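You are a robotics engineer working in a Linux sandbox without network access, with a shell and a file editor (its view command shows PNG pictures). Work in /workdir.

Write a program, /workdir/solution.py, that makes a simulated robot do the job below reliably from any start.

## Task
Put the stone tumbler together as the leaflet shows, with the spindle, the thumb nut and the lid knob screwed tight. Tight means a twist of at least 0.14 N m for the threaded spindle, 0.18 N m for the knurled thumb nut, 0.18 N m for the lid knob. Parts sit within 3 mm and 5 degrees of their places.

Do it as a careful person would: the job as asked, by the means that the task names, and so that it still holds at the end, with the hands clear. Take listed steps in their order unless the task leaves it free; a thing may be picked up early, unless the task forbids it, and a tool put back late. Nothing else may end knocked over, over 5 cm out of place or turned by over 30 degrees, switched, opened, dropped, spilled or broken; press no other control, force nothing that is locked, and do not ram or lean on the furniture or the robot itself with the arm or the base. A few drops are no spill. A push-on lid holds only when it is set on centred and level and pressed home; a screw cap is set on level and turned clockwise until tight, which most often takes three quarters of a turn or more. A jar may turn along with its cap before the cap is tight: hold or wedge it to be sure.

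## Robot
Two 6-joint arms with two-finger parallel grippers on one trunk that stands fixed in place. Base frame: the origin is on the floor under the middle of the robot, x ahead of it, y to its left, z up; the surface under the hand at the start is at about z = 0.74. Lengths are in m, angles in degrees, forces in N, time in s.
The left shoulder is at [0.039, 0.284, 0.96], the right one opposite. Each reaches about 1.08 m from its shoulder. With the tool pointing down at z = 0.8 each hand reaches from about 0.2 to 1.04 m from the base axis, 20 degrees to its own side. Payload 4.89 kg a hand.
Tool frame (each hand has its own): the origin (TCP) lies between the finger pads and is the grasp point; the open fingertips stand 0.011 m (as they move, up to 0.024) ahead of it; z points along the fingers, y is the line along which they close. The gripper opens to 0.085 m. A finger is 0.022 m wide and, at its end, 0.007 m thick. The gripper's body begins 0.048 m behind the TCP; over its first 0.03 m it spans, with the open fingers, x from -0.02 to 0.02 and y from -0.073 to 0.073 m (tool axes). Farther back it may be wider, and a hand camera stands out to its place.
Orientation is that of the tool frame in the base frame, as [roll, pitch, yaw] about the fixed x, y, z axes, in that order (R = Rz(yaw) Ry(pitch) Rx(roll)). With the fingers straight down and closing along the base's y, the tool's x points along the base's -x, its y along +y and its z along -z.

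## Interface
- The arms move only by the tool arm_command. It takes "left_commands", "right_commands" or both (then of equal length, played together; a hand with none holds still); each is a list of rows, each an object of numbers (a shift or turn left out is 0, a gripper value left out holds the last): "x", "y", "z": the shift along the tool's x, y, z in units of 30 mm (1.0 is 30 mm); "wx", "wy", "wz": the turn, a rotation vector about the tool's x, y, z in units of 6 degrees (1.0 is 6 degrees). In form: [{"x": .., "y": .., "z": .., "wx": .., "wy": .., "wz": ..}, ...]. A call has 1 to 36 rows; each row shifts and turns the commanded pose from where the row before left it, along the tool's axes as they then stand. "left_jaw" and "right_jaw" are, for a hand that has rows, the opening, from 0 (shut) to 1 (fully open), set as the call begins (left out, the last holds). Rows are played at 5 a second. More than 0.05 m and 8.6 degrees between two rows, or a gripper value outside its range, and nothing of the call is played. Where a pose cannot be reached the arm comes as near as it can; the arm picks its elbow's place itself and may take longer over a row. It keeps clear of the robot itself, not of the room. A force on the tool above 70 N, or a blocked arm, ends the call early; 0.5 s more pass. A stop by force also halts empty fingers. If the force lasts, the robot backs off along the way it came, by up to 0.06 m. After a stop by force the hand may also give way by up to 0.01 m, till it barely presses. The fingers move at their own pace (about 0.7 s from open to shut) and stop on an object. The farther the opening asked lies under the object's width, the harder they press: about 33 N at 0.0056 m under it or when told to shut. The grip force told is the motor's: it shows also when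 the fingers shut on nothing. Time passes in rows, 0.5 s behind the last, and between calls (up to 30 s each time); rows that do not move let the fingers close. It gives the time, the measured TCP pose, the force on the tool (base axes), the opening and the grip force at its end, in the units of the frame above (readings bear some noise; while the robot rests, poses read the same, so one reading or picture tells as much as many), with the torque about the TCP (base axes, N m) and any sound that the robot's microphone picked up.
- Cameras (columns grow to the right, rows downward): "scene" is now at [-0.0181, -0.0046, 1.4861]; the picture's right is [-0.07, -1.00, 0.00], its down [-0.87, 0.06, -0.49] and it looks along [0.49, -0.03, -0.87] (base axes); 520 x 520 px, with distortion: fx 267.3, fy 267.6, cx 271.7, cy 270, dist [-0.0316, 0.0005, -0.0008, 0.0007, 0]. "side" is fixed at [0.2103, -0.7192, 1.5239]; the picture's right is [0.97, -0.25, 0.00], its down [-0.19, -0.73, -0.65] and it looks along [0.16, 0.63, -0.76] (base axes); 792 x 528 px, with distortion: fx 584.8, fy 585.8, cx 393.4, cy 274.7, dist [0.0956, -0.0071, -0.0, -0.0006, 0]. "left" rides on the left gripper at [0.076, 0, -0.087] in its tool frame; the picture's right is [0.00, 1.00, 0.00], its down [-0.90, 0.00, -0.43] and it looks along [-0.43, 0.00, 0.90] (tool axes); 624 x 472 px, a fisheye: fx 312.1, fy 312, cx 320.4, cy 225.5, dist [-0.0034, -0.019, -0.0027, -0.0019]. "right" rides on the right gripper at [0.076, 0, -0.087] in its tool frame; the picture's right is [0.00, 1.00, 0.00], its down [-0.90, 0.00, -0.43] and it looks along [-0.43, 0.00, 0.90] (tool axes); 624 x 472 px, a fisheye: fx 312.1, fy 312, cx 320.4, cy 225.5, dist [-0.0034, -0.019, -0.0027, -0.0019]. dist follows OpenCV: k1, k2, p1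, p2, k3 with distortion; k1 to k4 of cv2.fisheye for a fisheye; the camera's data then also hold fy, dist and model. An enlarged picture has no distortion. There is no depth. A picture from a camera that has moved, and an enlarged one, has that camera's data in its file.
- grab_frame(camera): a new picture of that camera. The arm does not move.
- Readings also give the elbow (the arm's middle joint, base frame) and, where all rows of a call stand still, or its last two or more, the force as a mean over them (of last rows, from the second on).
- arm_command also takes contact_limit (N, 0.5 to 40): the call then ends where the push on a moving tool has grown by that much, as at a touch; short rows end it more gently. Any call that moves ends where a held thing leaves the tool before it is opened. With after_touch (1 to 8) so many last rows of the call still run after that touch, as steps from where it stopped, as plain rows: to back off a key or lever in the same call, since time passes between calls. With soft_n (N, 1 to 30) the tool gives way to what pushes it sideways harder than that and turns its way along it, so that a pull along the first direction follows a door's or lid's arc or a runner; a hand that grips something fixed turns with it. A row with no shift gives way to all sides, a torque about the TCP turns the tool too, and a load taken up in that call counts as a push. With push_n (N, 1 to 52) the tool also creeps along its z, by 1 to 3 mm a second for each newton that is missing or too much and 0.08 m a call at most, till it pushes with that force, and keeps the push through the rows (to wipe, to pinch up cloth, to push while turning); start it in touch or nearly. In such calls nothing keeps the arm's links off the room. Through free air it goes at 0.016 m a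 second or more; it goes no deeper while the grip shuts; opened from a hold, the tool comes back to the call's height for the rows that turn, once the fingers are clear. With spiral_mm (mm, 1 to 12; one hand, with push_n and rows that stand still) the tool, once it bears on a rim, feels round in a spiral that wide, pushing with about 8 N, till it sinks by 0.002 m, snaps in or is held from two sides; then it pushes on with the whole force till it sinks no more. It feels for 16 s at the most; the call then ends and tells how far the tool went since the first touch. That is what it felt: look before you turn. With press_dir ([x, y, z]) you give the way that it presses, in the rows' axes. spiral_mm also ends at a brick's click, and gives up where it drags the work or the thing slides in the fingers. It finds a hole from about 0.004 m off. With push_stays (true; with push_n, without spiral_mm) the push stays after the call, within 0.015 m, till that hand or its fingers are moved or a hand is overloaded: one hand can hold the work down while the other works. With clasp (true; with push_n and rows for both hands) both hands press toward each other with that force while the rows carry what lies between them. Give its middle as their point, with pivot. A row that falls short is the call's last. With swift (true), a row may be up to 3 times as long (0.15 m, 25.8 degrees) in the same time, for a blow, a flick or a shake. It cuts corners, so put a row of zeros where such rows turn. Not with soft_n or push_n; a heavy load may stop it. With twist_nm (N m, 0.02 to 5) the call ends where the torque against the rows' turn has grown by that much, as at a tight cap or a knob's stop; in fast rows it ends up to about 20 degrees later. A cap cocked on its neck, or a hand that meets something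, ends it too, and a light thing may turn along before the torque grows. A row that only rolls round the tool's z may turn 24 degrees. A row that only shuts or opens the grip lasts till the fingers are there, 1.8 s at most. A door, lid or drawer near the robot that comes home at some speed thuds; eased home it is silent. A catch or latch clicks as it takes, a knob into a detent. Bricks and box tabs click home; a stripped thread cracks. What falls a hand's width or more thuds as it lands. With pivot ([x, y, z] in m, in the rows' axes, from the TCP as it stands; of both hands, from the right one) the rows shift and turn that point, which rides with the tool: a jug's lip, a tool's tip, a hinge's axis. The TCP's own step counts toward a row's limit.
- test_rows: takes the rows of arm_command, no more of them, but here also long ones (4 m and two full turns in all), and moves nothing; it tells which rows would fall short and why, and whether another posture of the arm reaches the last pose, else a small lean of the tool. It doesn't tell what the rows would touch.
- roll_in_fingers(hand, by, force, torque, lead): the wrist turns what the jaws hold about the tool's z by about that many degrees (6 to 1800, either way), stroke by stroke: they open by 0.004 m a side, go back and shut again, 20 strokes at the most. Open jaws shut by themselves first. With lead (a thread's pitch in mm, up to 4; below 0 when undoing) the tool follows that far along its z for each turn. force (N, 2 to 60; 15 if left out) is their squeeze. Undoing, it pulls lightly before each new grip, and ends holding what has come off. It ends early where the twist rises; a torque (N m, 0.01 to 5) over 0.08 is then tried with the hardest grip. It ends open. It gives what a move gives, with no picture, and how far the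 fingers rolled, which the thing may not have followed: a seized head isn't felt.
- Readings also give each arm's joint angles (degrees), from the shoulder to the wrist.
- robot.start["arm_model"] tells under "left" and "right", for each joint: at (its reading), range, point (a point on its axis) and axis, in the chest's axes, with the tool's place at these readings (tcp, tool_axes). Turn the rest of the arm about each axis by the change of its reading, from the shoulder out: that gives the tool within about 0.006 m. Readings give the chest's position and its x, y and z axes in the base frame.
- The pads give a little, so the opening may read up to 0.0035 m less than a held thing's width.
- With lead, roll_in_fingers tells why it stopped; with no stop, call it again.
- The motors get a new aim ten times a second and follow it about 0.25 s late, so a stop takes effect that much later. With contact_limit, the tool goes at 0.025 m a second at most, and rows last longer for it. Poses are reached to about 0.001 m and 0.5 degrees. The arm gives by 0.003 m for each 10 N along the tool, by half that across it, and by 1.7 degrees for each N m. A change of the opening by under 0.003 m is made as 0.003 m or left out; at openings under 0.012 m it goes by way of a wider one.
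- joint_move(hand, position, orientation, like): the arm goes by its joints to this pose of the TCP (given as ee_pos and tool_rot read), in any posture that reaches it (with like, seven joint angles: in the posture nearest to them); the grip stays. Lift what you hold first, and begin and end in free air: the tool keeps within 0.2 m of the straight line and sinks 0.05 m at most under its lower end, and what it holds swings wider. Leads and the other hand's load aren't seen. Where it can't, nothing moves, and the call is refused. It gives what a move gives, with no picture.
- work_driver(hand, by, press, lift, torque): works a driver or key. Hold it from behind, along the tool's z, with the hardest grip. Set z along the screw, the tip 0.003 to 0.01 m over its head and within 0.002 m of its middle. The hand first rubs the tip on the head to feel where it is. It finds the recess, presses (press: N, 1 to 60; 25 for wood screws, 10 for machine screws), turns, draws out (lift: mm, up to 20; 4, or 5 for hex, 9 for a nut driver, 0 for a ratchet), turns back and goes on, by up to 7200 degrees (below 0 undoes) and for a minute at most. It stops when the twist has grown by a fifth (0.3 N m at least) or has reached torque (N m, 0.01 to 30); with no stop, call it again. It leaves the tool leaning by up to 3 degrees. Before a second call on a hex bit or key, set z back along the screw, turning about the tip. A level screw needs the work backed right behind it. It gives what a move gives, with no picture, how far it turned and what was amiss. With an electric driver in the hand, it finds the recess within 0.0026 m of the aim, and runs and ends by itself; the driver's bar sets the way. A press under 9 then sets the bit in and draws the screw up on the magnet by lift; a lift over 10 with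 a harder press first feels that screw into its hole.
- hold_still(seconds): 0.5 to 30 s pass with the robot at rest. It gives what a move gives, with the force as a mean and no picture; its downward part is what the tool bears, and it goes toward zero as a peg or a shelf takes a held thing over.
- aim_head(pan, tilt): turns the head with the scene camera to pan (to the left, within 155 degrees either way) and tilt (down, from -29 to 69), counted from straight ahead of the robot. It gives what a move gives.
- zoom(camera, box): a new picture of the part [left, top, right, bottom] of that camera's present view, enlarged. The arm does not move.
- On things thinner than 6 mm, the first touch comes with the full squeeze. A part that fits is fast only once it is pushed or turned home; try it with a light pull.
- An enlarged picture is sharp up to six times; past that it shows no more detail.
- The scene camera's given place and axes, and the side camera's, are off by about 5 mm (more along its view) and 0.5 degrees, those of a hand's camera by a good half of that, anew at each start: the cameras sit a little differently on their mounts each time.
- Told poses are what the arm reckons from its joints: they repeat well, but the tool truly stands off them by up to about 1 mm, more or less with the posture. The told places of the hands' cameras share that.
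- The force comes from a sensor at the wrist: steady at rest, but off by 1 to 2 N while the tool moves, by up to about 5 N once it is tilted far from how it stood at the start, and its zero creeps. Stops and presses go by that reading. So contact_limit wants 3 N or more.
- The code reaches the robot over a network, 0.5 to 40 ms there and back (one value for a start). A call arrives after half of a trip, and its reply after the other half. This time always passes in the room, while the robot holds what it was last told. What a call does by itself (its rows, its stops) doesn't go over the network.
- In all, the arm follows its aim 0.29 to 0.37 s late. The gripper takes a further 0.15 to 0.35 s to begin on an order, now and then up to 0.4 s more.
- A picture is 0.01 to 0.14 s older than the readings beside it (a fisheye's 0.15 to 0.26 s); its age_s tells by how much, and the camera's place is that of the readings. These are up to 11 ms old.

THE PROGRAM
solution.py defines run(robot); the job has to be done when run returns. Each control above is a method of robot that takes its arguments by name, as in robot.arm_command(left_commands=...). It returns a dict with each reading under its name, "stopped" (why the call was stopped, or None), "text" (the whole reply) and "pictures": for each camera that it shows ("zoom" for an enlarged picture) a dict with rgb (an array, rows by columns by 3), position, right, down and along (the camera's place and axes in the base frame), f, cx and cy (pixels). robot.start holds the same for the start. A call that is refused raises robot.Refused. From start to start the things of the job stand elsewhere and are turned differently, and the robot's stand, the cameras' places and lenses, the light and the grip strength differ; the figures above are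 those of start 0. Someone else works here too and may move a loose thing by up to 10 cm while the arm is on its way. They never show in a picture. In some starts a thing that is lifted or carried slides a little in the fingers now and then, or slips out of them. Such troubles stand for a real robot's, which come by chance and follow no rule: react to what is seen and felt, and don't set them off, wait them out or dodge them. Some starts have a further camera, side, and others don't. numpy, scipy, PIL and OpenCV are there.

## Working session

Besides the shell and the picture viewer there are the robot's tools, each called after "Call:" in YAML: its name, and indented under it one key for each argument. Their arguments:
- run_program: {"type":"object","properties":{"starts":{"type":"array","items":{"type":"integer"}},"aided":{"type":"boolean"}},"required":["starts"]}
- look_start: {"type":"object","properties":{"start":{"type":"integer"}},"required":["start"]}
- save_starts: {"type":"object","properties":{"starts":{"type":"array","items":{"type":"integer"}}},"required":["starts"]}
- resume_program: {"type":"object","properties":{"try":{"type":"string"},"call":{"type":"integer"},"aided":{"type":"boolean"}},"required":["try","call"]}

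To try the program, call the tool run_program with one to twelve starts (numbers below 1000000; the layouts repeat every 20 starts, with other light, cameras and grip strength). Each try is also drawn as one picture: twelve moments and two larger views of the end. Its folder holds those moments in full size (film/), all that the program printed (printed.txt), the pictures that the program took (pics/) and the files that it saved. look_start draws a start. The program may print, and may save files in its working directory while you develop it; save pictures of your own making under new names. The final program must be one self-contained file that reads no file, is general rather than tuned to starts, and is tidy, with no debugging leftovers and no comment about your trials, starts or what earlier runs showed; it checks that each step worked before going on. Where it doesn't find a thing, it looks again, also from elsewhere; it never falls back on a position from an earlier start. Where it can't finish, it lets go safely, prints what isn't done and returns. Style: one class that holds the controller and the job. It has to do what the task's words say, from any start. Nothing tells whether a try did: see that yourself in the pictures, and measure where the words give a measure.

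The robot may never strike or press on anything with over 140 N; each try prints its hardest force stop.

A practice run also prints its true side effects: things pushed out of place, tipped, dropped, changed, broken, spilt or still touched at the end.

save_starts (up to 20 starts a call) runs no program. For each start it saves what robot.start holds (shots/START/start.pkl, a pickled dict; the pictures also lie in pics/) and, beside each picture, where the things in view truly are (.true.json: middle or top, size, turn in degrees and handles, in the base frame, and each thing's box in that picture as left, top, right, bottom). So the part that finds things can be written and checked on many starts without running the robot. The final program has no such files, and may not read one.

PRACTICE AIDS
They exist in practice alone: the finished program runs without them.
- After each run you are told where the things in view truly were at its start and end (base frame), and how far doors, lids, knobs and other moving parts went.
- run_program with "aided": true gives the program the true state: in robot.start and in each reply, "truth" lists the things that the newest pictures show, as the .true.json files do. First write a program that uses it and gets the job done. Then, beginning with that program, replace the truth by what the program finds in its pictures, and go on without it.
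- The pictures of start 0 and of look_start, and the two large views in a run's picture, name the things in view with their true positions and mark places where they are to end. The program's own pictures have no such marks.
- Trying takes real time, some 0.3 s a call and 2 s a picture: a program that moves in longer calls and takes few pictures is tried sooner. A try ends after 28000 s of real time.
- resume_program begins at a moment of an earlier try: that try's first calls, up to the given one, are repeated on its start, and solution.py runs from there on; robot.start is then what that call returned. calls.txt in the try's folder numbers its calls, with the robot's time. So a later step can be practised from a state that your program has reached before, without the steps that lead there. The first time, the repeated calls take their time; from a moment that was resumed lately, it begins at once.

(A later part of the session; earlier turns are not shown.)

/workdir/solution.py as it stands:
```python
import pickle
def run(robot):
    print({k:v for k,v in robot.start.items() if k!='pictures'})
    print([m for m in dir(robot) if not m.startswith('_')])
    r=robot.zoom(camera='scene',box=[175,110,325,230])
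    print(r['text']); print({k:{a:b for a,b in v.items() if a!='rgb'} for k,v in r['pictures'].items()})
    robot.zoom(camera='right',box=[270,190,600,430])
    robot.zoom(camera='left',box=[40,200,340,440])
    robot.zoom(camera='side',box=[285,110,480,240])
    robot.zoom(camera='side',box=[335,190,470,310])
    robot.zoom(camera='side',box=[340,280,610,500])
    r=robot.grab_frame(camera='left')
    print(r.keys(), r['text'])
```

```bash
mkdir -p /workdir/dev; cd /workdir; cat > dev/lib0.py <<'EOF'
import numpy as np, cv2, pickle
from scipy.spatial.transform import Rotation as Rot
np.set_printoptions(precision=4,suppress=True,linewidth=200)
def Rz(a): return Rot.from_euler('z',a,degrees=True).as_matrix()
def Ry(a): return Rot.from_euler('y',a,degrees=True).as_matrix()
def Rx(a): return Rot.from_euler('x',a,degrees=True).as_matrix()
DOWN=np.diag([-1.,1,-1])
class B:
    def __init__(s,robot):
        s.r=robot; s.s=dict(robot.start); s.truth=robot.start.get('truth'); s.n=0
    def call(s,name,**k):
        r=getattr(s.r,name)(**k); s.n+=1
        s.s.update({a:b for a,b in r.items()}); s.last=r
        if r.get('truth'): s.truth=r['truth']
        return r
    def T(s,name): return [t for t in s.truth if name in t['name']]
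    def pose(s,h): return np.array(s.s[h+'_ee_pos']),Rot.from_euler('xyz',s.s[h+'_tool_rot'],degrees=True).as_matrix()
    def rows(s,h,way,step=0.04,ang=8.0):
        p,R=s.pose(h); out=[]
        for q,Q in way:
            q=np.array(q,float); Q=R if Q is None else Q
            rv=Rot.from_matrix(R.T@Q).as_rotvec()
            n=max(1,int(np.ceil(max(np.linalg.norm(q-p)/step,np.degrees(np.linalg.norm(rv))/ang))))
            d=(q-p)/n; w=np.degrees(rv)/n/6; dR=Rot.from_rotvec(rv/n).as_matrix()
            for i in range(n):
                t=R.T@d/0.03
                out.append(dict(x=t[0],y=t[1],z=t[2],wx=w[0],wy=w[1],wz=w[2])); R=R@dR
            p=q
        return [{k:float(v) for k,v in r.items()} for r in out]
    def go(s,h,p,R=None,jaw=None,step=0.04,ang=8.0,hold=0,**k):
        rows=s.rows(h,[(p,R)],step,ang)+[{'x':0.}]*hold
        while rows:
            a={h+'_commands':rows[:36]}; rows=rows[36:]
            if jaw is not None: a[h+'_jaw']=float(np.clip(jaw/0.085,0,1))
            r=s.call('arm_command',**a,**k)
            if r['stopped']: break
        q,Q=s.pose(h)
        print('#%d go'%s.n,h,np.array(p),'err',(q-p)*1000,'ang %.2f'%(0 if R is None else np.degrees(Rot.from_matrix(Q.T@R).magnitude())),'F',s.s[h+'_force'],'M',s.s[h+'_moment'],'w',s.s[h+'_grip_width'],s.s[h+'_finger_force'],r['stopped'],'J',s.s[h+'_joint angles'])
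        return r
    def jaw(s,h,w,n=1):
        r=s.call('arm_command',**{h+'_commands':[{'x':0.}]*n,h+'_jaw':float(np.clip(w/0.085,0,1))})
        print('#%d jaw'%s.n,h,w,s.s[h+'_grip_width'],s.s[h+'_finger_force'],s.pose(h)[0],'F',s.s[h+'_force'],r['stopped'])
        return r
    def pic(s,c):
        r=s.call('grab_frame',camera=c); print('#%d pic'%s.n,c); return r['pictures'][c]
    def zoom(s,c,box):
        r=s.call('zoom',camera=c,box=[float(b) for b in box]); print('#%d zoom'%s.n,c,box,r['text']); return r['pictures']['zoom']
    def cam(s,h):
        if h in('scene','side'): return s.r.start['pictures'][h]
        p,R=s.pose(h); P0=s.r.start['pictures'][h]
        p0=np.array(s.r.start[h+'_ee_pos']);R0=Rot.from_euler('xyz',s.r.start[h+'_tool_rot'],degrees=True).as_matrix()
        c=dict(P0); M=R@R0.T
        c['position']=p+M@(P0['position']-p0)
        for k in('right','down','along'): c[k]=M@P0[k]
        return c
    def zoomat(s,c,X,half):
        P=s.cam(c); u=project(P,np.array(X))[0]; H,W=P['rgb'].shape[:2]
        hw=half*P['f']/np.linalg.norm(np.array(X)-P['position']); hh=hw*H/W
        box=[max(0,u[0]-hw),max(0,u[1]-hh),min(W,u[0]+hw),min(H,u[1]+hh)]
        return s.zoom(c,[round(b) for b in box])
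def project(P,X):
    X=np.atleast_2d(X)-P['position']; c=X@np.array([P['right'],P['down'],P['along']]).T
    x=c[:,0]/c[:,2];y=c[:,1]/c[:,2]
    d=P.get('dist')
    if d is not None and P.get('model')=='fisheye':
        r=np.hypot(c[:,0],c[:,1]);t=np.arctan2(r,c[:,2]);td=t*(1+d[0]*t**2+d[1]*t**4+d[2]*t**6+d[3]*t**8)
        x=c[:,0]*td/np.maximum(r,1e-9);y=c[:,1]*td/np.maximum(r,1e-9)
    elif d is not None:
        r2=x*x+y*y;k=1+d[0]*r2+d[1]*r2**2+d[4]*r2**3
        x,y=x*k+2*d[2]*x*y+d[3]*(r2+2*x*x),y*k+d[2]*(r2+2*y*y)+2*d[3]*x*y
    return np.c_[P['f']*x+P['cx'],P.get('fy',P['f'])*y+P['cy']]
EOF
cat > dev/e1.py <<'EOF'
def run(robot):
    b=B(robot)
    T={t['name']:t for t in b.truth}
    # leaflet from the head
    for box in ([180,135,250,190],[245,130,315,190],[185,165,255,225],[250,165,320,225]):
        b.zoom('scene',box)
    c=np.array(T['tumbler deck']['centre'])
    r=b.go('left',[0.40,0.21,0.95],DOWN)
    print(r['text']); print(r['pictures'].keys())
    b.pic('left')
    sp=np.array(T['threaded spindle']['centre'])
    b.go('left',sp+[0,0,0.08],DOWN)
    b.pic('left'); b.zoomat('left',sp,0.06)
    b.go('left',c+[-0.02,0,0.09],DOWN)
    b.pic('left'); b.zoomat('left',c,0.08)
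    # low view of the deck
    R=Rz(0)@Ry(-45)@DOWN
    b.go('left',c+[-0.13,0,0.12],R)
    b.go('left',c+[-0.13,0,0.07],R)
    b.pic('left'); b.zoomat('left',c,0.08)
    b.go('left',c+[-0.1,0,0.15],DOWN)
    c=np.array(T['tumbler base']['centre'])
    b.go('right',c+[0,0,0.25],DOWN)
    b.go('right',c+[0,0,0.12],DOWN)
    b.pic('right'); b.zoomat('right',c+[0,0,0.03],0.08)
    b.go('right',c+[0,0,0.2],DOWN)
    c=np.array(T['tumbler bowl']['centre'])
    b.go('right',c+[0,0,0.15],DOWN)
    b.pic('right'); b.zoomat('right',c+[0,0,0.0],0.10)
    c=np.array(T['tumbler lid']['centre'])
    b.go('right',c+[0,0,0.12],DOWN)
    b.pic('right'); b.zoomat('right',c+[0,0,0.0],0.10)
EOF
cat dev/lib0.py dev/e1.py > solution.py
```

```text
(no output)
```

Call:
run_program:
  starts: [0]
  aided: true

```text
start 0: the program ran to its end; ended at 18 s after 28 calls; force stops 0; side effects: none; picture: runs/003_start0/film.png
truly, at the start (base frame, m): tumbler base middle [0.392, -0.04, 0.775], turned -79.0 degrees; coil spring middle [0.418, 0.295, 0.765], turned -31.0 degrees; coil spring middle [0.288, 0.137, 0.765], turned 10.0 degrees; coil spring middle [0.355, 0.167, 0.765], turned 19.0 degrees; coil spring middle [0.395, 0.211, 0.765], turned 131.0 degrees; tumbler deck middle [0.49, 0.207, 0.771], turned -84.0 degrees; tumbler bowl middle [0.354, -0.249, 0.783], turned 92.0 degrees; thick washer middle [0.258, -0.408, 0.744], turned -31.0 degrees; tumbler lid middle [0.509, -0.323, 0.757], turned 92.0 degrees; threaded spindle middle [0.278, 0.223, 0.758], turned -141.0 degrees; knurled thumb nut middle [0.387, -0.37, 0.755], turned 92.0 degrees; lid knob middle [0.51, -0.202, 0.759], turned 70.0 degrees; deck board middle [0.42, 0.219, 0.746],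 turned -84.0 degrees; tumbler leaflet middle [0.722, 0.017, 0.873], turned -89.0 degrees; bowl board middle [0.431, -0.286, 0.746], turned -88.0 degrees
truly, at the end (base frame, m): tumbler base middle [0.392, -0.04, 0.775], turned -79.0 degrees; coil spring middle [0.418, 0.295, 0.765], turned -31.0 degrees; coil spring middle [0.288, 0.137, 0.765], turned 10.0 degrees; coil spring middle [0.355, 0.167, 0.765], turned 19.0 degrees; coil spring middle [0.395, 0.211, 0.765], turned 131.0 degrees; tumbler deck middle [0.49, 0.207, 0.771], turned -84.0 degrees; tumbler bowl middle [0.354, -0.249, 0.783], turned 92.0 degrees; thick washer middle [0.258, -0.408, 0.744], turned -31.0 degrees; tumbler lid middle [0.509, -0.323, 0.757], turned 92.0 degrees; threaded spindle middle [0.278, 0.223, 0.758], turned -141.0 degrees; knurled thumb nut middle [0.387, -0.37, 0.755], turned 92.0 degrees; lid knob middle [0.51, -0.202, 0.759], turned 70.0 degrees; bowl board middle [0.431, -0.286, 0.746], turned -88.0 degrees; deck board middle [0.42, 0.219, 0.746], turned -84.0 degrees; tumbler leaflet middle [0.722, 0.017, 0.873], turned -89.0 degrees
: [0.102, -0.4012, 1.3831]
left joints allow a turn about the tool's z of: [180.0, -160.0]
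chest position: [-0.0001, 0.0, 0.9599]
chest axes: [[1.0, 0.0, 0.0], [0.0, 1.0, 0.0], [0.0, 0.0, 1.0]]
head pan, tilt: [-3.9, 60.3]
dict_keys([])
#6 pic left
#7 go left [0.278 0.223 0.838] err [-0.1 -0.3  0.7] ang 0.00 F [0.5, 0.5, 0.6] M [-0.08, 0.06, -0.01] w 0.0851 0.1 None J [15.0, -13.5, 0.0, 151.8, 138.3, 90.0, 15.1]
#8 pic left
#9 zoom left [218, 141, 421, 294] 2.89 times; it has an f, cx and cy of its own
#10 go left [0.47  0.207 0.861] err [ 0.3  0.3 -0.2] ang 0.20 F [-0.1, 0.7, 0.3] M [-0.11, -0.02, -0.01] w 0.0851 0.0 None J [10.5, 8.9, 0.0, 126.1, 134.8, 90.0, 10.5]
#11 pic left
#12 zoom left [194, 146, 442, 334] 2.27 times; it has an f, cx and cy of its own
#13 go left [0.36  0.207 0.891] err [ 8.5  0.  -2.2] ang 3.50 F [-3.1, 1.2, 0.5] M [-0.18, -0.33, -0.09] w 0.0851 0.2 None J [24.0, 4.6, 0.0, 159.1, 202.7, 105.5, 18.4]
#14 go left [0.36  0.207 0.841] err [ 8.2 -0.3 46.4] ang 3.70 F [-2.7, 1.2, 0.4] M [-0.18, -0.28, -0.08] w 0.0851 0.0 None J [23.9, 5.0, 0.0, 159.1, 203.0, 105.4, 18.4]
#15 pic left
#16 zoom left [227, 122, 412, 262] 3.14 times; it has an f, cx and cy of its own
#17 go left [0.39  0.207 0.921] err [ 0.  -0.6 -0.4] ang 0.24 F [0.3, 0.6, 0.4] M [-0.09, 0.05, -0.03] w 0.0851 0.1 None J [13.1, -7.6, 0.0, 131.6, 124.2, 90.1, 13.0]
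#18 go right [ 0.392 -0.04   1.025] err [-0.5  0.2  0.3] ang 0.22 F [-0.1, -0.2, 0.5] M [0.03, -0.02, 0.0] w 0.0851 0.1 None J [33.5, 1.7, 0.0, 105.7, 107.3, 89.9, 33.6]
#19 go right [ 0.392 -0.04   0.895] err [ 0.6  0.4 -0.5] ang 0.14 F [-0.3, -0.2, 0.1] M [0.05, -0.03, 0.02] w 0.0851 0.1 None J [33.5, 10.6, 0.0, 117.4, 128.0, 90.1, 33.6]
#20 pic right
#21 zoom right [191, 116, 452, 314] 2.14 times; it has an f, cx and cy of its own
#22 go right [ 0.392 -0.04   0.975] err [-0.1 -0.2  0.1] ang 0.22 F [-0.2, 0.1, -0.2] M [0.0, -0.05, -0.01] w 0.0851 0.1 None J [33.5, 4.2, 0.0, 111.0, 115.4, 90.1, 33.6]
#23 go right [ 0.354 -0.249  0.933] err [0.3 0.3 0.3] ang 0.54 F [0.0, 0.0, 0.1] M [0.01, 0.01, -0.02] w 0.0851 0.1 None J [6.8, -18.0, 0.0, 136.9, 119.1, 89.7, 6.4]
#24 pic right
#25 zoom right [194, 89, 446, 280] 2.17 times; it has an f, cx and cy of its own
#26 go right [ 0.509 -0.323  0.877] err [ 0.3 -1.5 -0.9] ang 0.46 F [0.2, 0.1, 0.1] M [0.0, 0.02, 0.0] w 0.0851 0.1 None J [-4.8, 6.8, 0.0, 125.3, 131.8, 90.2, -4.7]
#27 pic right
#28 zoom right [182, 92, 467, 308] 1.88 times; it has an f, cx and cy of its own
```

```bash
cd /workdir; cat > dev/mont.py <<'EOF'
import sys,cv2,numpy as np
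out=sys.argv[1]; cols=int(sys.argv[2]); fs=sys.argv[3:]
import os
sc=float(os.environ.get('S',1))
ims=[]
for f in fs:
    im=cv2.imread(f)
    if sc!=1: im=cv2.resize(im,None,fx=sc,fy=sc,interpolation=cv2.INTER_AREA if sc<1 else cv2.INTER_CUBIC)
    cv2.putText(im,os.path.basename(f)[:-4],(4,16),0,0.5,(0,255,255),1); ims.append(im)
H=max(i.shape[0] for i in ims);W=max(i.shape[1] for i in ims)
ims=[cv2.copyMakeBorder(i,0,H-i.shape[0],0,W-i.shape[1],0) for i in ims]
while len(ims)%cols: ims.append(ims[0]*0)
cv2.imwrite(out,np.vstack([np.hstack(ims[i:i+cols]) for i in range(0,len(ims),cols)]))
EOF
ls runs/003_start0/pics/*.png | xargs -n1 basename | tr '\n' ' '; head -32 runs/003_start0/printed.txt; P=runs/003_start0/pics; python3 dev/mont.py my/m1.png 2 $P/00[1-4]_zoom.png; python3 dev/mont.py my/m2.png 2 $(ls $P/*.png | tail -n +9 | head -7 | tail -6);  python3 dev/mont.py my/m3.png 2 $(ls $P/*.png | tail -6)
```

```text
000_left.png 000_right.png 000_scene.png 000_side.png 001_zoom.png 002_zoom.png 003_zoom.png 004_zoom.png 006_left.png 008_left.png 009_zoom.png 012_left.png 013_zoom.png 016_left.png 017_zoom.png 022_right.png 023_zoom.png 026_right.png 027_zoom.png 030_right.png 031_zoom.png #1 zoom scene [180, 135, 250, 190] 7.32 times; it has an f, cx and cy of its own
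#2 zoom scene [245, 130, 315, 190] 7.36 times; it has an f, cx and cy of its own
#3 zoom scene [185, 165, 255, 225] 7.35 times; it has an f, cx and cy of its own
#4 zoom scene [250, 165, 320, 225] 7.39 times; it has an f, cx and cy of its own
#5 go left [0.4  0.21 0.95] err [-0.2  0.3 -0.4] ang 0.00 F [0.7, -0.2, 0.0] M [0.05, 0.09, -0.01] w 0.0851 0.0 None J [12.1, -9.2, 0.0, 127.8, 118.6, 90.0, 12.1]
time_s: 1.8
left_ee_pos: [0.3998, 0.2103, 0.9496]
left_tool_rot: [-180.0, 0.0, -180.0]
left_force: [0.7, -0.2, 0.0]
left_moment: [0.05, 0.09, -0.01]
left_grip_width: 0.0851
left_finger_force: 0.0
left_joint angles: [12.1, -9.2, 0.0, 127.8, 118.6, 90.0, 12.1]
left_elbow: [-0.008, 0.427, 1.3799]
right_ee_pos: [0.5398, -0.1505, 1.0925]
right_tool_rot: [179.8, -0.2, 179.9]
right_force: [-0.2, 0.1, -0.2]
right_moment: [-0.02, -0.02, 0.0]
right_grip_width: 0.0851
right_finger_force: 0.1
right_joint angles: [15.1, 6.1, 0.0, 90.9, 96.8, 89.7, 15.3]
right_elbow: [0.102, -0.4012, 1.3831]
left joints allow a turn about the tool's z of: [180.0, -160.0]
chest position: [-0.0001, 0.0, 0.9599]
chest axes: [[1.0, 0.0, 0.0], [0.0, 1.0, 0.0], [0.0, 0.0, 1.0]]
head pan, tilt: [-3.9, 60.3]
dict_keys([])
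#6 pic left
#7 go left [0.278 0.223 0.838] err [-0.1 -0.3  0.7] ang 0.00 F [0.5, 0.5, 0.6] M [-0.08, 0.06, -0.01] w 0.0851 0.1 None J [15.0, -13.5, 0.0, 151.8, 138.3, 90.0, 15.1]
#8 pic left
#9 zoom left [218, 141, 421, 294] 2.89 times; it has an f, cx and cy of its own
#10 go left [0.47  0.207 0.861] err [ 0.3  0.3 -0.2] ang 0.20 F [-0.1, 0.7, 0.3] M [-0.11, -0.02, -0.01] w 0.0851 0.0 None J [10.5, 8.9, 0.0, 126.1, 134.8, 90.0, 10.5]
```

View /workdir/my/m1.png

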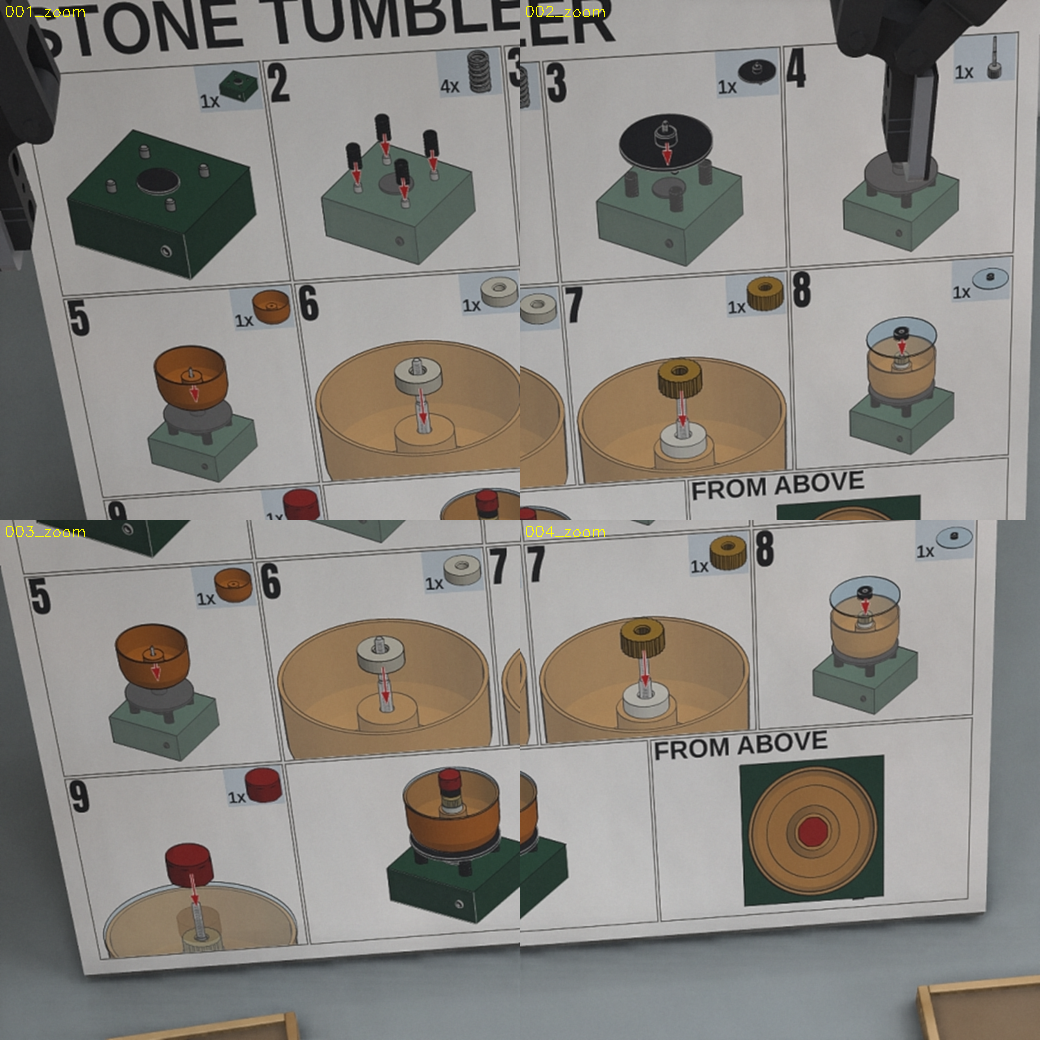

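View /workdir/my/m2.png

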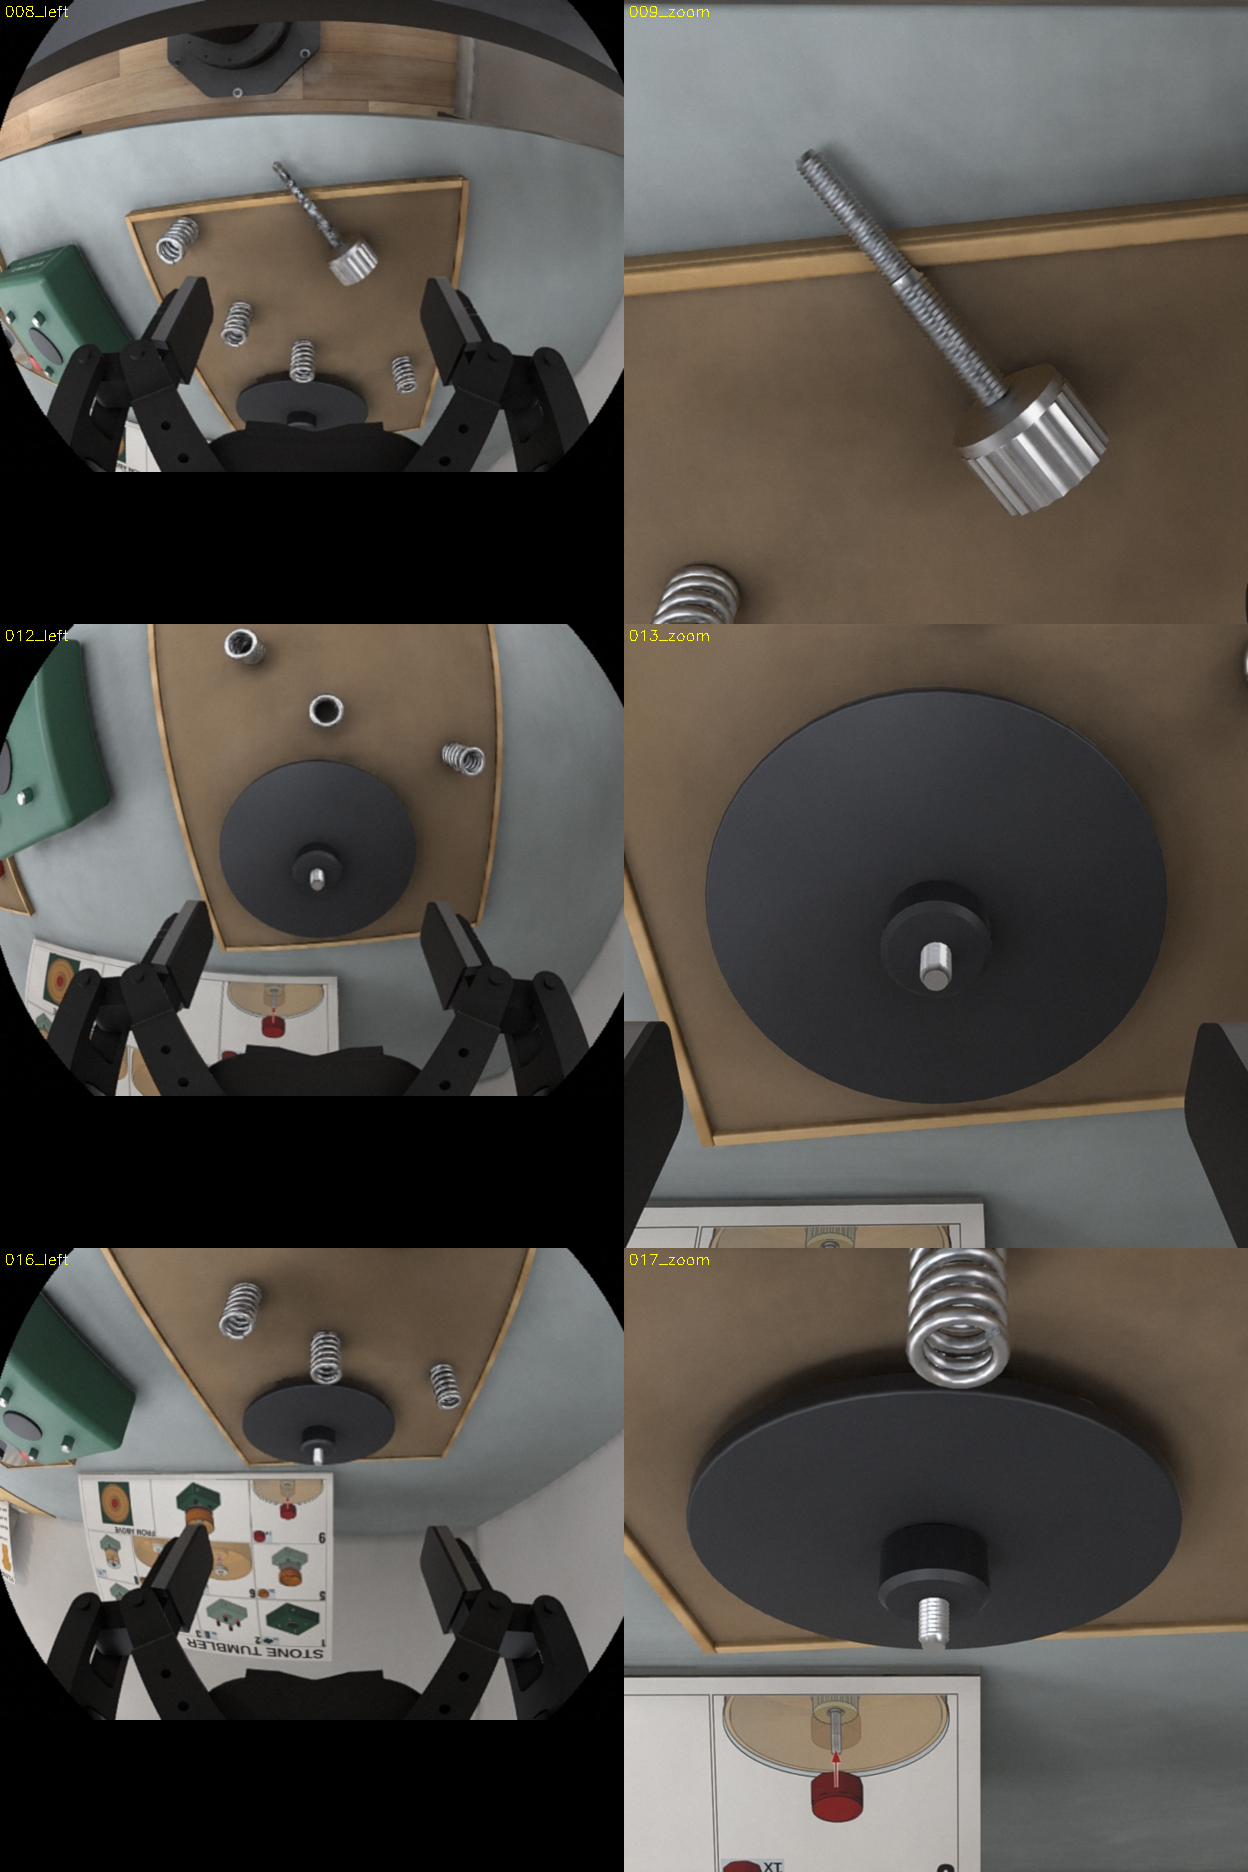

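View /workdir/my/m3.png

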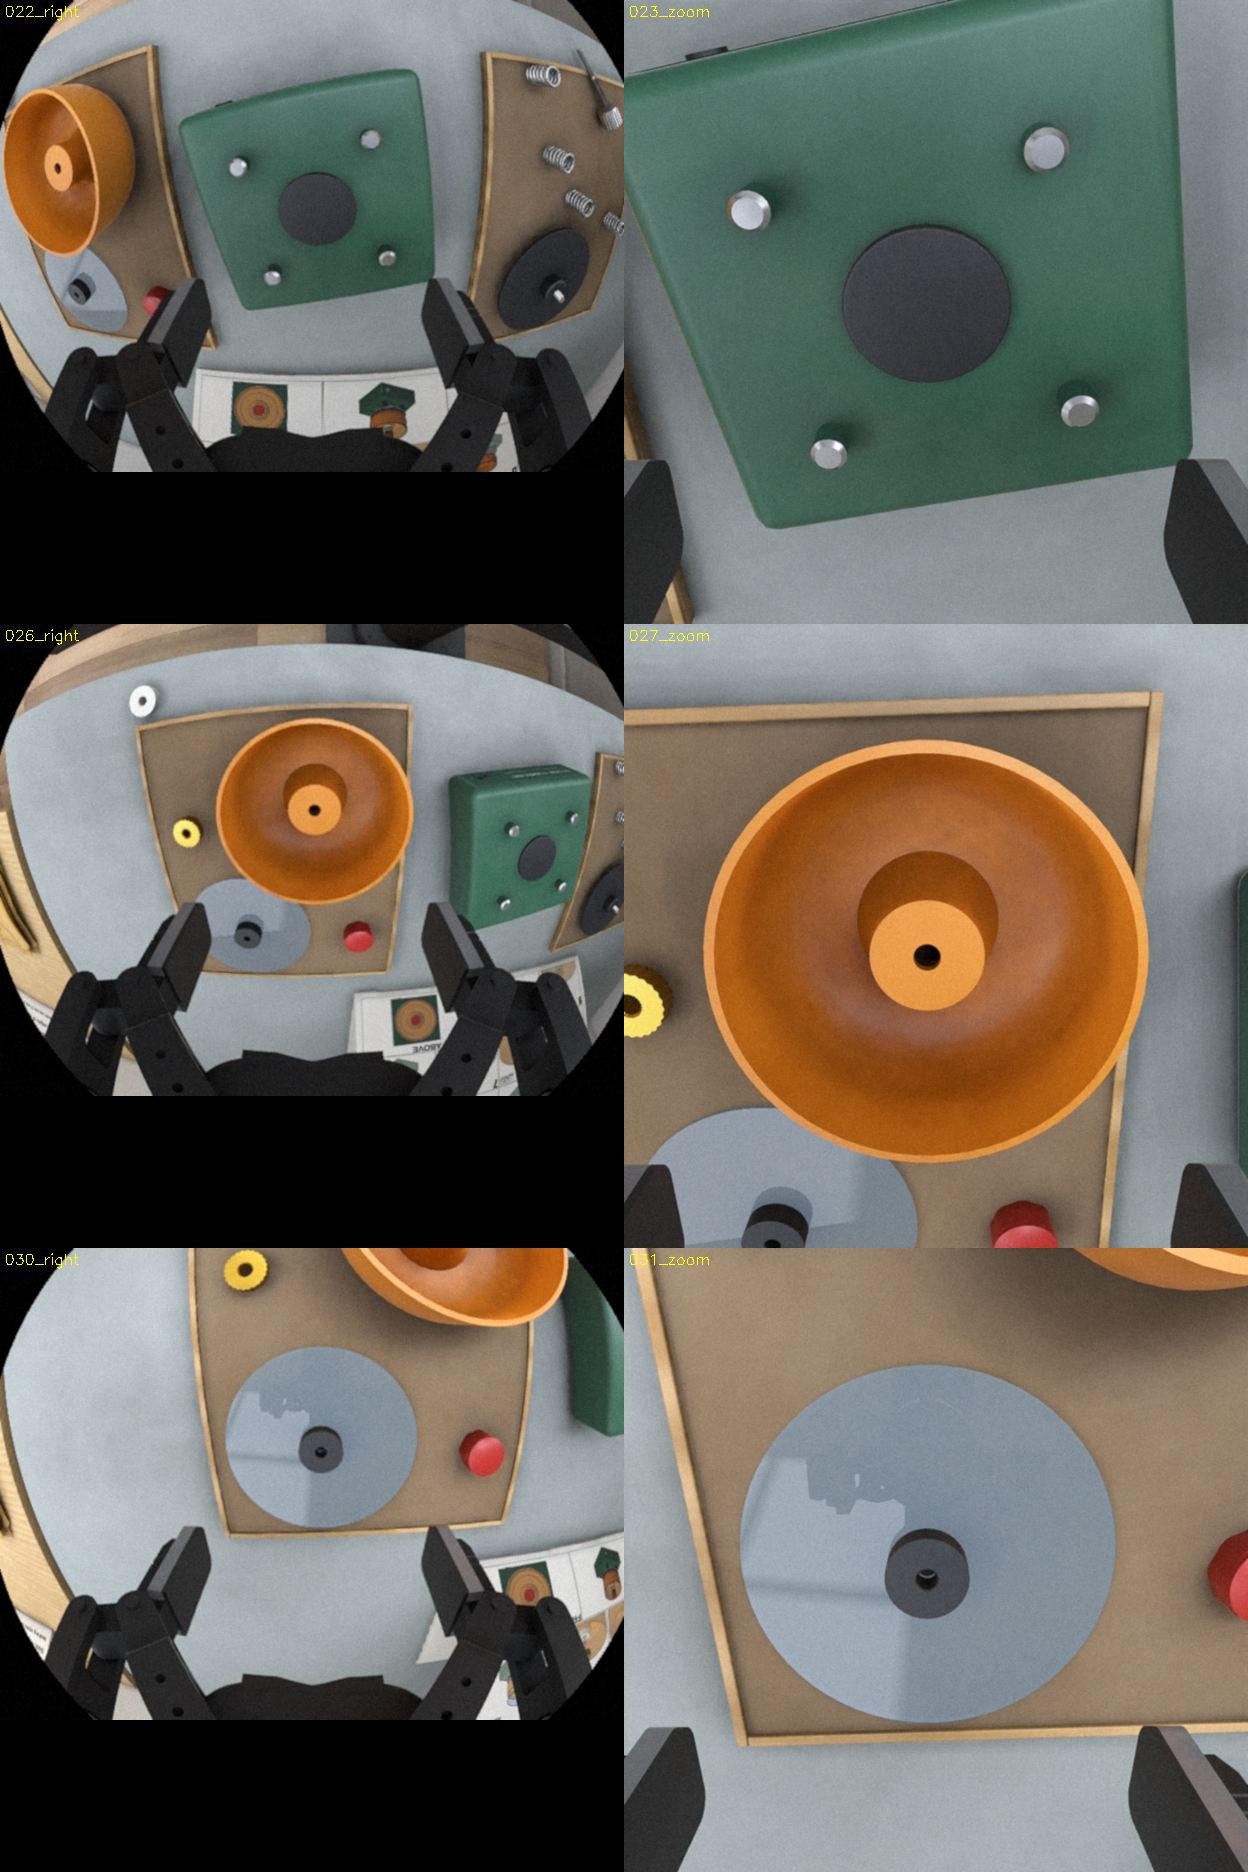

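```bash
cd /workdir; cat > dev/kin.py <<'EOF'
import numpy as np,pickle
from scipy.spatial.transform import Rotation as Rot
np.set_printoptions(precision=4,suppress=True,linewidth=200)
def Rz(a): return Rot.from_euler('z',a,degrees=True).as_matrix()
def Ry(a): return Rot.from_euler('y',a,degrees=True).as_matrix()
def Rx(a): return Rot.from_euler('x',a,degrees=True).as_matrix()
DOWN=np.diag([-1.,1,-1])
class Kin:
    def __init__(s,m,chest):
        k=[0,1,3,4,5,6]
        s.at=np.array(m['at'])[k]; s.rng=np.array(m['range'])[k]; s.pt=np.array(m['point'])[k]+chest; s.ax=np.array(m['axis'])[k]
        s.ax/=np.linalg.norm(s.ax,axis=1)[:,None]
        s.tcp=np.array(m['tcp'])+chest; s.R=np.array(m['tool_axes']).T
    def fk(s,q):
        R=np.eye(3);t=np.zeros(3);P=[];A=[]
        for i in range(6):
            P.append(R@s.pt[i]+t);A.append(R@s.ax[i])
            Q=Rot.from_rotvec(s.ax[i]*np.radians(q[i]-s.at[i])).as_matrix()
            t=t+R@(s.pt[i]-Q@s.pt[i]);R=R@Q
        return R@s.tcp+t,R@s.R,np.array(P),np.array(A)
    def ik(s,p,R,q):
        q=np.array(q,float)
        for i in range(60):
            x,Q,P,A=s.fk(q)
            e=np.r_[p-x,0.3*Rot.from_matrix(R@Q.T).as_rotvec()]
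            if np.linalg.norm(e)<1e-4: return q
            J=np.vstack([np.cross(A,x-P).T,0.3*A.T])
            d=J.T@np.linalg.solve(J@J.T+1e-5*np.eye(6),e)
            q+=np.degrees(d)*min(1,0.3/np.abs(d).max())
        return None
if __name__=='__main__':
    d=pickle.load(open('shots/0/start.pkl','rb'))
    print(d['arm_model'])
    for h in('left','right'):
        k=Kin(d['arm_model'][h],np.array(d['chest position']))
        print(k.fk(k.at)[:2]); print(k.fk([0,0,90,90,90,0])[0:3])
    k=Kin(d['arm_model']['left'],np.array(d['chest position']))
    print(k.fk([24.0, 4.6, 159.1, 202.7, 105.5, 18.4]))
EOF
python3 dev/kin.py | tail -52
cat > dev/e2.py <<'EOF'
def run(robot):
    b=B(robot)
    T={t['name']:t for t in b.truth}
    base=T['tumbler base']; c=np.array(T['tumbler deck']['centre'])
    b.go('left',[0.42,0.21,1.0],DOWN)
    # finger reach at several openings
    for w in (0.085,0.06,0.04,0.027,0.018,0.006):
        b.go('left',[0.40,0.40,0.80],DOWN,jaw=w)
        b.go('left',[0.40,0.40,0.772],DOWN)
        r=b.go('left',[0.40,0.40,0.745],DOWN,contact_limit=4,step=0.002)
        print('W',w,b.s['left_grip_width'],b.s['left_ee_pos'],b.s['left_force'])
    b.go('left',[0.40,0.40,0.90],DOWN,jaw=0.05)
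    b.go('left',[c[0],c[1],0.90],DOWN)
    b.go('left',[c[0],c[1],0.791],DOWN)
    b.jaw('left',0)
    b.pic('left')
    b.go('left',[c[0],c[1],0.85],DOWN)
    b.go('left',[0.42,0.15,1.05],DOWN)
    r=b.call('hold_still',seconds=1); print(r['left_force'],r['left_moment'])
    b.go('right',[0.42,-0.25,1.05],DOWN)
    b.go('left',[0.42,0.10,1.05],Rx(-60)@DOWN)
    b.go('right',[0.42,-0.10,1.05],Rx(60)@Rz(90)@DOWN@Ry(-30))
    b.pic('right'); b.zoomat('right',b.pose('left')[0],0.10)
    b.zoomat('scene',b.pose('left')[0],0.12)
    b.zoomat('side',b.pose('left')[0],0.12)
EOF
cat dev/lib0.py dev/e2.py > solution.py
```

```text
{'left': {'at': [8.67, -0.6, 0.0, 98.73, 98.05, 89.97, 8.68], 'range': [[-170.0, 170.0], [-95.0, 112.0], [0.0, 0.0], [2.0, 164.0], [-66.0, 273.0], [-170.0, 170.0], [-175.0, 175.0]], 'point': [[0.06, 0.42, 0.0], [0.0392, 0.2836, 0.0], [0.0392, 0.2836, 0.0], [0.0545, 0.4138, 0.425], [0.4381, 0.3553, 0.3696], [0.419, 0.2297, 0.3696], [0.5177, 0.2146, 0.2694]], 'axis': [[0.0, 0.0, -1.0], [0.1507, 0.9886, 0.0], [0.0, 0.0, 0.0], [0.1507, 0.9886, 0.0], [-0.1507, -0.9886, 0.0], [0.9886, -0.1507, -0.0014], [0.0014, 0.0002, 1.0]], 'slides': [False, False, False, False, False, False, False], 'tcp': [0.5175, 0.2146, 0.1274], 'tool_axes': [[-1.0, -0.0003, 0.0014], [-0.0003, 1.0, -0.0002], [-0.0014, -0.0002, -1.0]]}, 'right': {'at': [15.13, 6.1, 0.0, 90.88, 96.82, 89.76, 15.27], 'range': [[-170.0, 170.0], [-95.0, 112.0], [0.0, 0.0], [2.0, 164.0], [-66.0, 273.0], [-170.0, 170.0], [-175.0, 175.0]], 'point': [[0.06, -0.42, 0.0], [0.024, -0.2868, 0.0], [0.024, -0.2868, 0.0], [0.1018, -0.4015, 0.4226], [0.4774, -0.2999, 0.3749], [0.4443, -0.1773, 0.3749], [0.5404, -0.1509, 0.2747]], 'axis': [[0.0, 0.0, 1.0], [-0.2609, 0.9654, 0.0], [0.0, 0.0, 0.0], [-0.2609, 0.9654, 0.0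], [0.2609, -0.9654, 0.0], [-0.9653, -0.2609, 0.0028], [-0.0038, 0.0033, -1.0]], 'slides': [False, False, False, False, False, False, False], 'tcp': [0.5399, -0.1504, 0.1326], 'tool_axes': [[-1.0, 0.0024, 0.0038], [0.0024, 1.0, 0.0033], [-0.0038, 0.0033, -1.0]]}}
(array([0.5174, 0.2146, 1.0873]), array([[-1.    , -0.0003, -0.0014],
       [-0.0003,  1.    , -0.0002],
       [ 0.0014, -0.0002, -1.    ]]))
(array([0.5519, 0.286 , 1.1429]), array([[-1.    , -0.0001,  0.    ],
       [-0.0001,  1.    ,  0.0001],
       [-0.    ,  0.0001, -1.    ]]), array([[0.0599, 0.42  , 0.9599],
       [0.0599, 0.282 , 0.9599],
       [0.0598, 0.413 , 1.3849],
       [0.4518, 0.413 , 1.385 ],
       [0.4519, 0.286 , 1.385 ],
       [0.5519, 0.286 , 1.2849]]))
(array([ 0.5398, -0.1504,  1.0925]), array([[-1.    ,  0.0024, -0.0038],
       [ 0.0024,  1.    ,  0.0033],
       [ 0.0038,  0.0033, -1.    ]]))
(array([ 0.552 , -0.286 ,  1.1428]), array([[-1.    , -0.0001, -0.    ],
       [-0.    ,  1.    , -0.    ],
       [ 0.    , -0.    , -1.    ]]), array([[ 0.0599, -0.42  ,  0.9599],
       [ 0.0599, -0.282 ,  0.9599],
       [ 0.0599, -0.413 ,  1.3849],
       [ 0.4519, -0.413 ,  1.3848],
       [ 0.452 , -0.286 ,  1.3848],
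       [ 0.5519, -0.286 ,  1.2849]]))
(array([0.3685, 0.2068, 0.889 ]), array([[-0.7488,  0.0019,  0.6628],
       [ 0.0004,  1.    , -0.0024],
       [-0.6628, -0.0016, -0.7488]]), array([[0.0599, 0.42  , 0.9599],
       [0.0038, 0.294 , 0.9599],
       [0.0882, 0.3998, 1.3836],
       [0.1887, 0.355 , 1.0074],
       [0.137 , 0.2389, 1.0074],
       [0.2743, 0.2071, 0.9954]]), array([[ 0.    ,  0.    , -1.    ],
       [ 0.4067,  0.9136,  0.    ],
       [ 0.4067,  0.9136, -0.    ],
       [-0.4067, -0.9136, -0.    ],
       [ 0.71  , -0.3161,  0.6293],
       [-0.6628,  0.0024,  0.7488]]))
```

Call:
run_program:
  starts: [0]
  aided: true

```text
start 0: the program ran to its end; ended at 48 s after 34 calls; force stops 0; side effects: tum deck is still touched; picture: runs/004_start0/film.png
truly, at the start (base frame, m): tumbler base middle [0.392, -0.04, 0.775], turned -79.0 degrees; coil spring middle [0.418, 0.295, 0.765], turned -31.0 degrees; coil spring middle [0.288, 0.137, 0.765], turned 10.0 degrees; coil spring middle [0.355, 0.167, 0.765], turned 19.0 degrees; coil spring middle [0.395, 0.211, 0.765], turned 131.0 degrees; tumbler deck middle [0.49, 0.207, 0.771], turned -84.0 degrees; tumbler bowl middle [0.354, -0.249, 0.783], turned 92.0 degrees; thick washer middle [0.258, -0.408, 0.744], turned -31.0 degrees; tumbler lid middle [0.509, -0.323, 0.757], turned 92.0 degrees; threaded spindle middle [0.278, 0.223, 0.758], turned -141.0 degrees; knurled thumb nut middle [0.387, -0.37, 0.755], turned 92.0 degrees; lid knob middle [0.51, -0.202, 0.759], turned 70.0 degrees; deck board middle [0.42, 0.219, 0.746], turned -84.0 degrees; tumbler leaflet middle [0.722, 0.017, 0.873], turned -89.0 degrees; bowl board middle [0.431, -0.286, 0.746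], turned -88.0 degrees
truly, at the end (base frame, m): tumbler base middle [0.392, -0.04, 0.775], turned -79.0 degrees; coil spring middle [0.418, 0.295, 0.765], turned -31.0 degrees; coil spring middle [0.288, 0.137, 0.765], turned 10.0 degrees; coil spring middle [0.355, 0.167, 0.765], turned 19.0 degrees; coil spring middle [0.395, 0.211, 0.765], turned 131.0 degrees; tumbler deck middle [0.419, 0.083, 1.04], turned -78.0 degrees; tumbler bowl middle [0.354, -0.249, 0.783], turned 92.0 degrees; thick washer middle [0.258, -0.408, 0.744], turned -31.0 degrees; tumbler lid middle [0.509, -0.323, 0.757], turned 92.0 degrees; threaded spindle middle [0.278, 0.223, 0.758], turned -141.0 degrees; knurled thumb nut middle [0.387, -0.37, 0.755], turned 92.0 degrees; lid knob middle [0.51, -0.202, 0.759], turned 70.0 degrees; deck board middle [0.42, 0.219, 0.746], turned -84.0 degrees; bowl board middle [0.431, -0.286, 0.746], turned -88.0 degrees; tumbler leaflet middle [0.722, 0.017, 0.873], turned -89.0 degrees
3, 160.8, 90.0, -19.9]
W 0.018 0.0185 [0.3999, 0.4003, 0.7641] [0.7, 0.4, 0.2]
#17 go left [0.4 0.4 0.8] err [-0.1 -0.7 -0.1] ang 0.14 F [0.4, 0.4, -0.2] M [-0.07, 0.06, -0.02] w 0.0067 0.1 None J [-19.7, 3.0, 0.0, 147.8, 150.8, 89.9, -19.8]
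#18 go left [0.4   0.4   0.772] err [0.1 0.3 0.2] ang 0.32 F [0.3, 0.4, 0.8] M [-0.08, 0.05, -0.02] w 0.0067 0.1 None J [-19.7, 9.6, 0.0, 149.2, 159.0, 90.2, -19.7]
#19 go left [0.4   0.4   0.745] err [ 0.3  0.6 19.1] ang 0.32 F [0.8, 0.3, 1.1] M [-0.07, 0.06, -0.02] w 0.0067 0.1 stopped in row 7 (left hand): the force on the tool changed by as much as was asked; the commanded pose now lies on the row's line, as far along as the tool got J [-19.7, 11.6, 0.0, 149.4, 161.2, 90.2, -19.7]
W 0.006 0.0067 [0.4003, 0.4006, 0.7641] [0.8, 0.3, 1.1]
#20 go left [0.4 0.4 0.9] err [-0.7  0.1  0. ] ang 0.14 F [0.3, 0.3, 0.0] M [-0.05, 0.04, -0.01] w 0.0496 0.1 None J [-19.9, -14.3, 0.0, 140.2, 125.8, 89.9, -19.9]
#21 go left [0.49  0.207 0.9  ] err [ 0.3 -0.1  0.8] ang 0.14 F [0.4, 0.3, 0.0] M [-0.04, 0.06, -0.01] w 0.0496 0.0 None J [10.2, 6.8, 0.0, 120.8, 127.7, 90.1, 10.2]
#22 go left [0.49  0.207 0.791] err [ 0.5 -0.2 -0.1] ang 0.14 F [0.9, 0.4, 0.0] M [-0.08, 0.12, -0.02] w 0.0496 0.1 None J [10.1, 19.9, 0.0, 126.7, 146.7, 89.9, 10.1]
#23 jaw left 0 0.0297 33.1 [0.4903 0.2069 0.7908] F [0.7, 0.7, 0.2] None
#24 pic left
#25 go left [0.49  0.207 0.85 ] err [ 0.1  0.1 -0.8] ang 0.32 F [0.2, 0.7, -1.5] M [-0.11, 0.03, -0.03] w 0.0297 32.9 None J [10.1, 12.3, 0.0, 124.0, 136.1, 89.9, 10.1]
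#26 go left [0.42 0.15 1.05] err [-0.5  0.1  0.6] ang 0.10 F [0.7, -0.2, -1.7] M [0.03, 0.1, -0.02] w 0.0297 33.0 None J [19.6, -7.2, 0.0, 110.3, 103.3, 90.0, 19.6]
[0.4, 0.0, -1.6] [0.0, 0.04, -0.02]
#28 go right [ 0.42 -0.25  1.05] err [ 0.1  0.  -0.6] ang 0.14 F [-0.1, -0.3, 0.4] M [0.05, -0.01, 0.0] w 0.0851 0.0 None J [5.6, -14.9, 0.0, 116.6, 101.7, 89.9, 5.7]
#29 go left [0.42 0.1  1.05] err [-0.4 -0.3  0.1] ang 0.37 F [-2.0, 1.6, -0.4] M [-0.04, -0.15, 0.23] w 0.0297 32.3 None J [-3.7, -12.2, 0.0, 131.8, 113.6, 30.4, -7.2]
#30 go right [ 0.42 -0.1   1.05] err [-0.1  0.2  0.4] ang 0.92 F [1.0, -1.1, -1.9] M [0.33, 0.18, 0.22] w 0.0851 0.1 None J [-9.1, 2.0, 0.0, 124.1, 41.9, 9.0, -174.2]
#31 pic right
#32 zoom right [217, 92, 428, 252] 2.65 times; it has an f, cx and cy of its own
#33 zoom scene [160, 148, 263, 250] 4.98 times; it has an f, cx and cy of its own
#34 zoom side [318, 10, 463, 107] 5.51 times; it has an f, cx and cy of its own
```

```bash
cd /workdir; grep ^W runs/004_start0/printed.txt; P=runs/004_start0/pics; python3 dev/mont.py my/m1.png 2 $(ls $P/*.png | tail -4)
```

```text
W 0.085 0.0851 [0.4008, 0.3999, 0.7509] [0.5, -0.1, 0.9]
W 0.06 0.0605 [0.4003, 0.4001, 0.7587] [0.4, 0.1, 0.8]
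W 0.04 0.0403 [0.4004, 0.4003, 0.7623] [0.1, 0.3, 0.4]
W 0.027 0.0272 [0.4004, 0.4005, 0.7636] [0.7, -0.1, 0.3]
W 0.018 0.0185 [0.3999, 0.4003, 0.7641] [0.7, 0.4, 0.2]
W 0.006 0.0067 [0.4003, 0.4006, 0.7641] [0.8, 0.3, 1.1]
```

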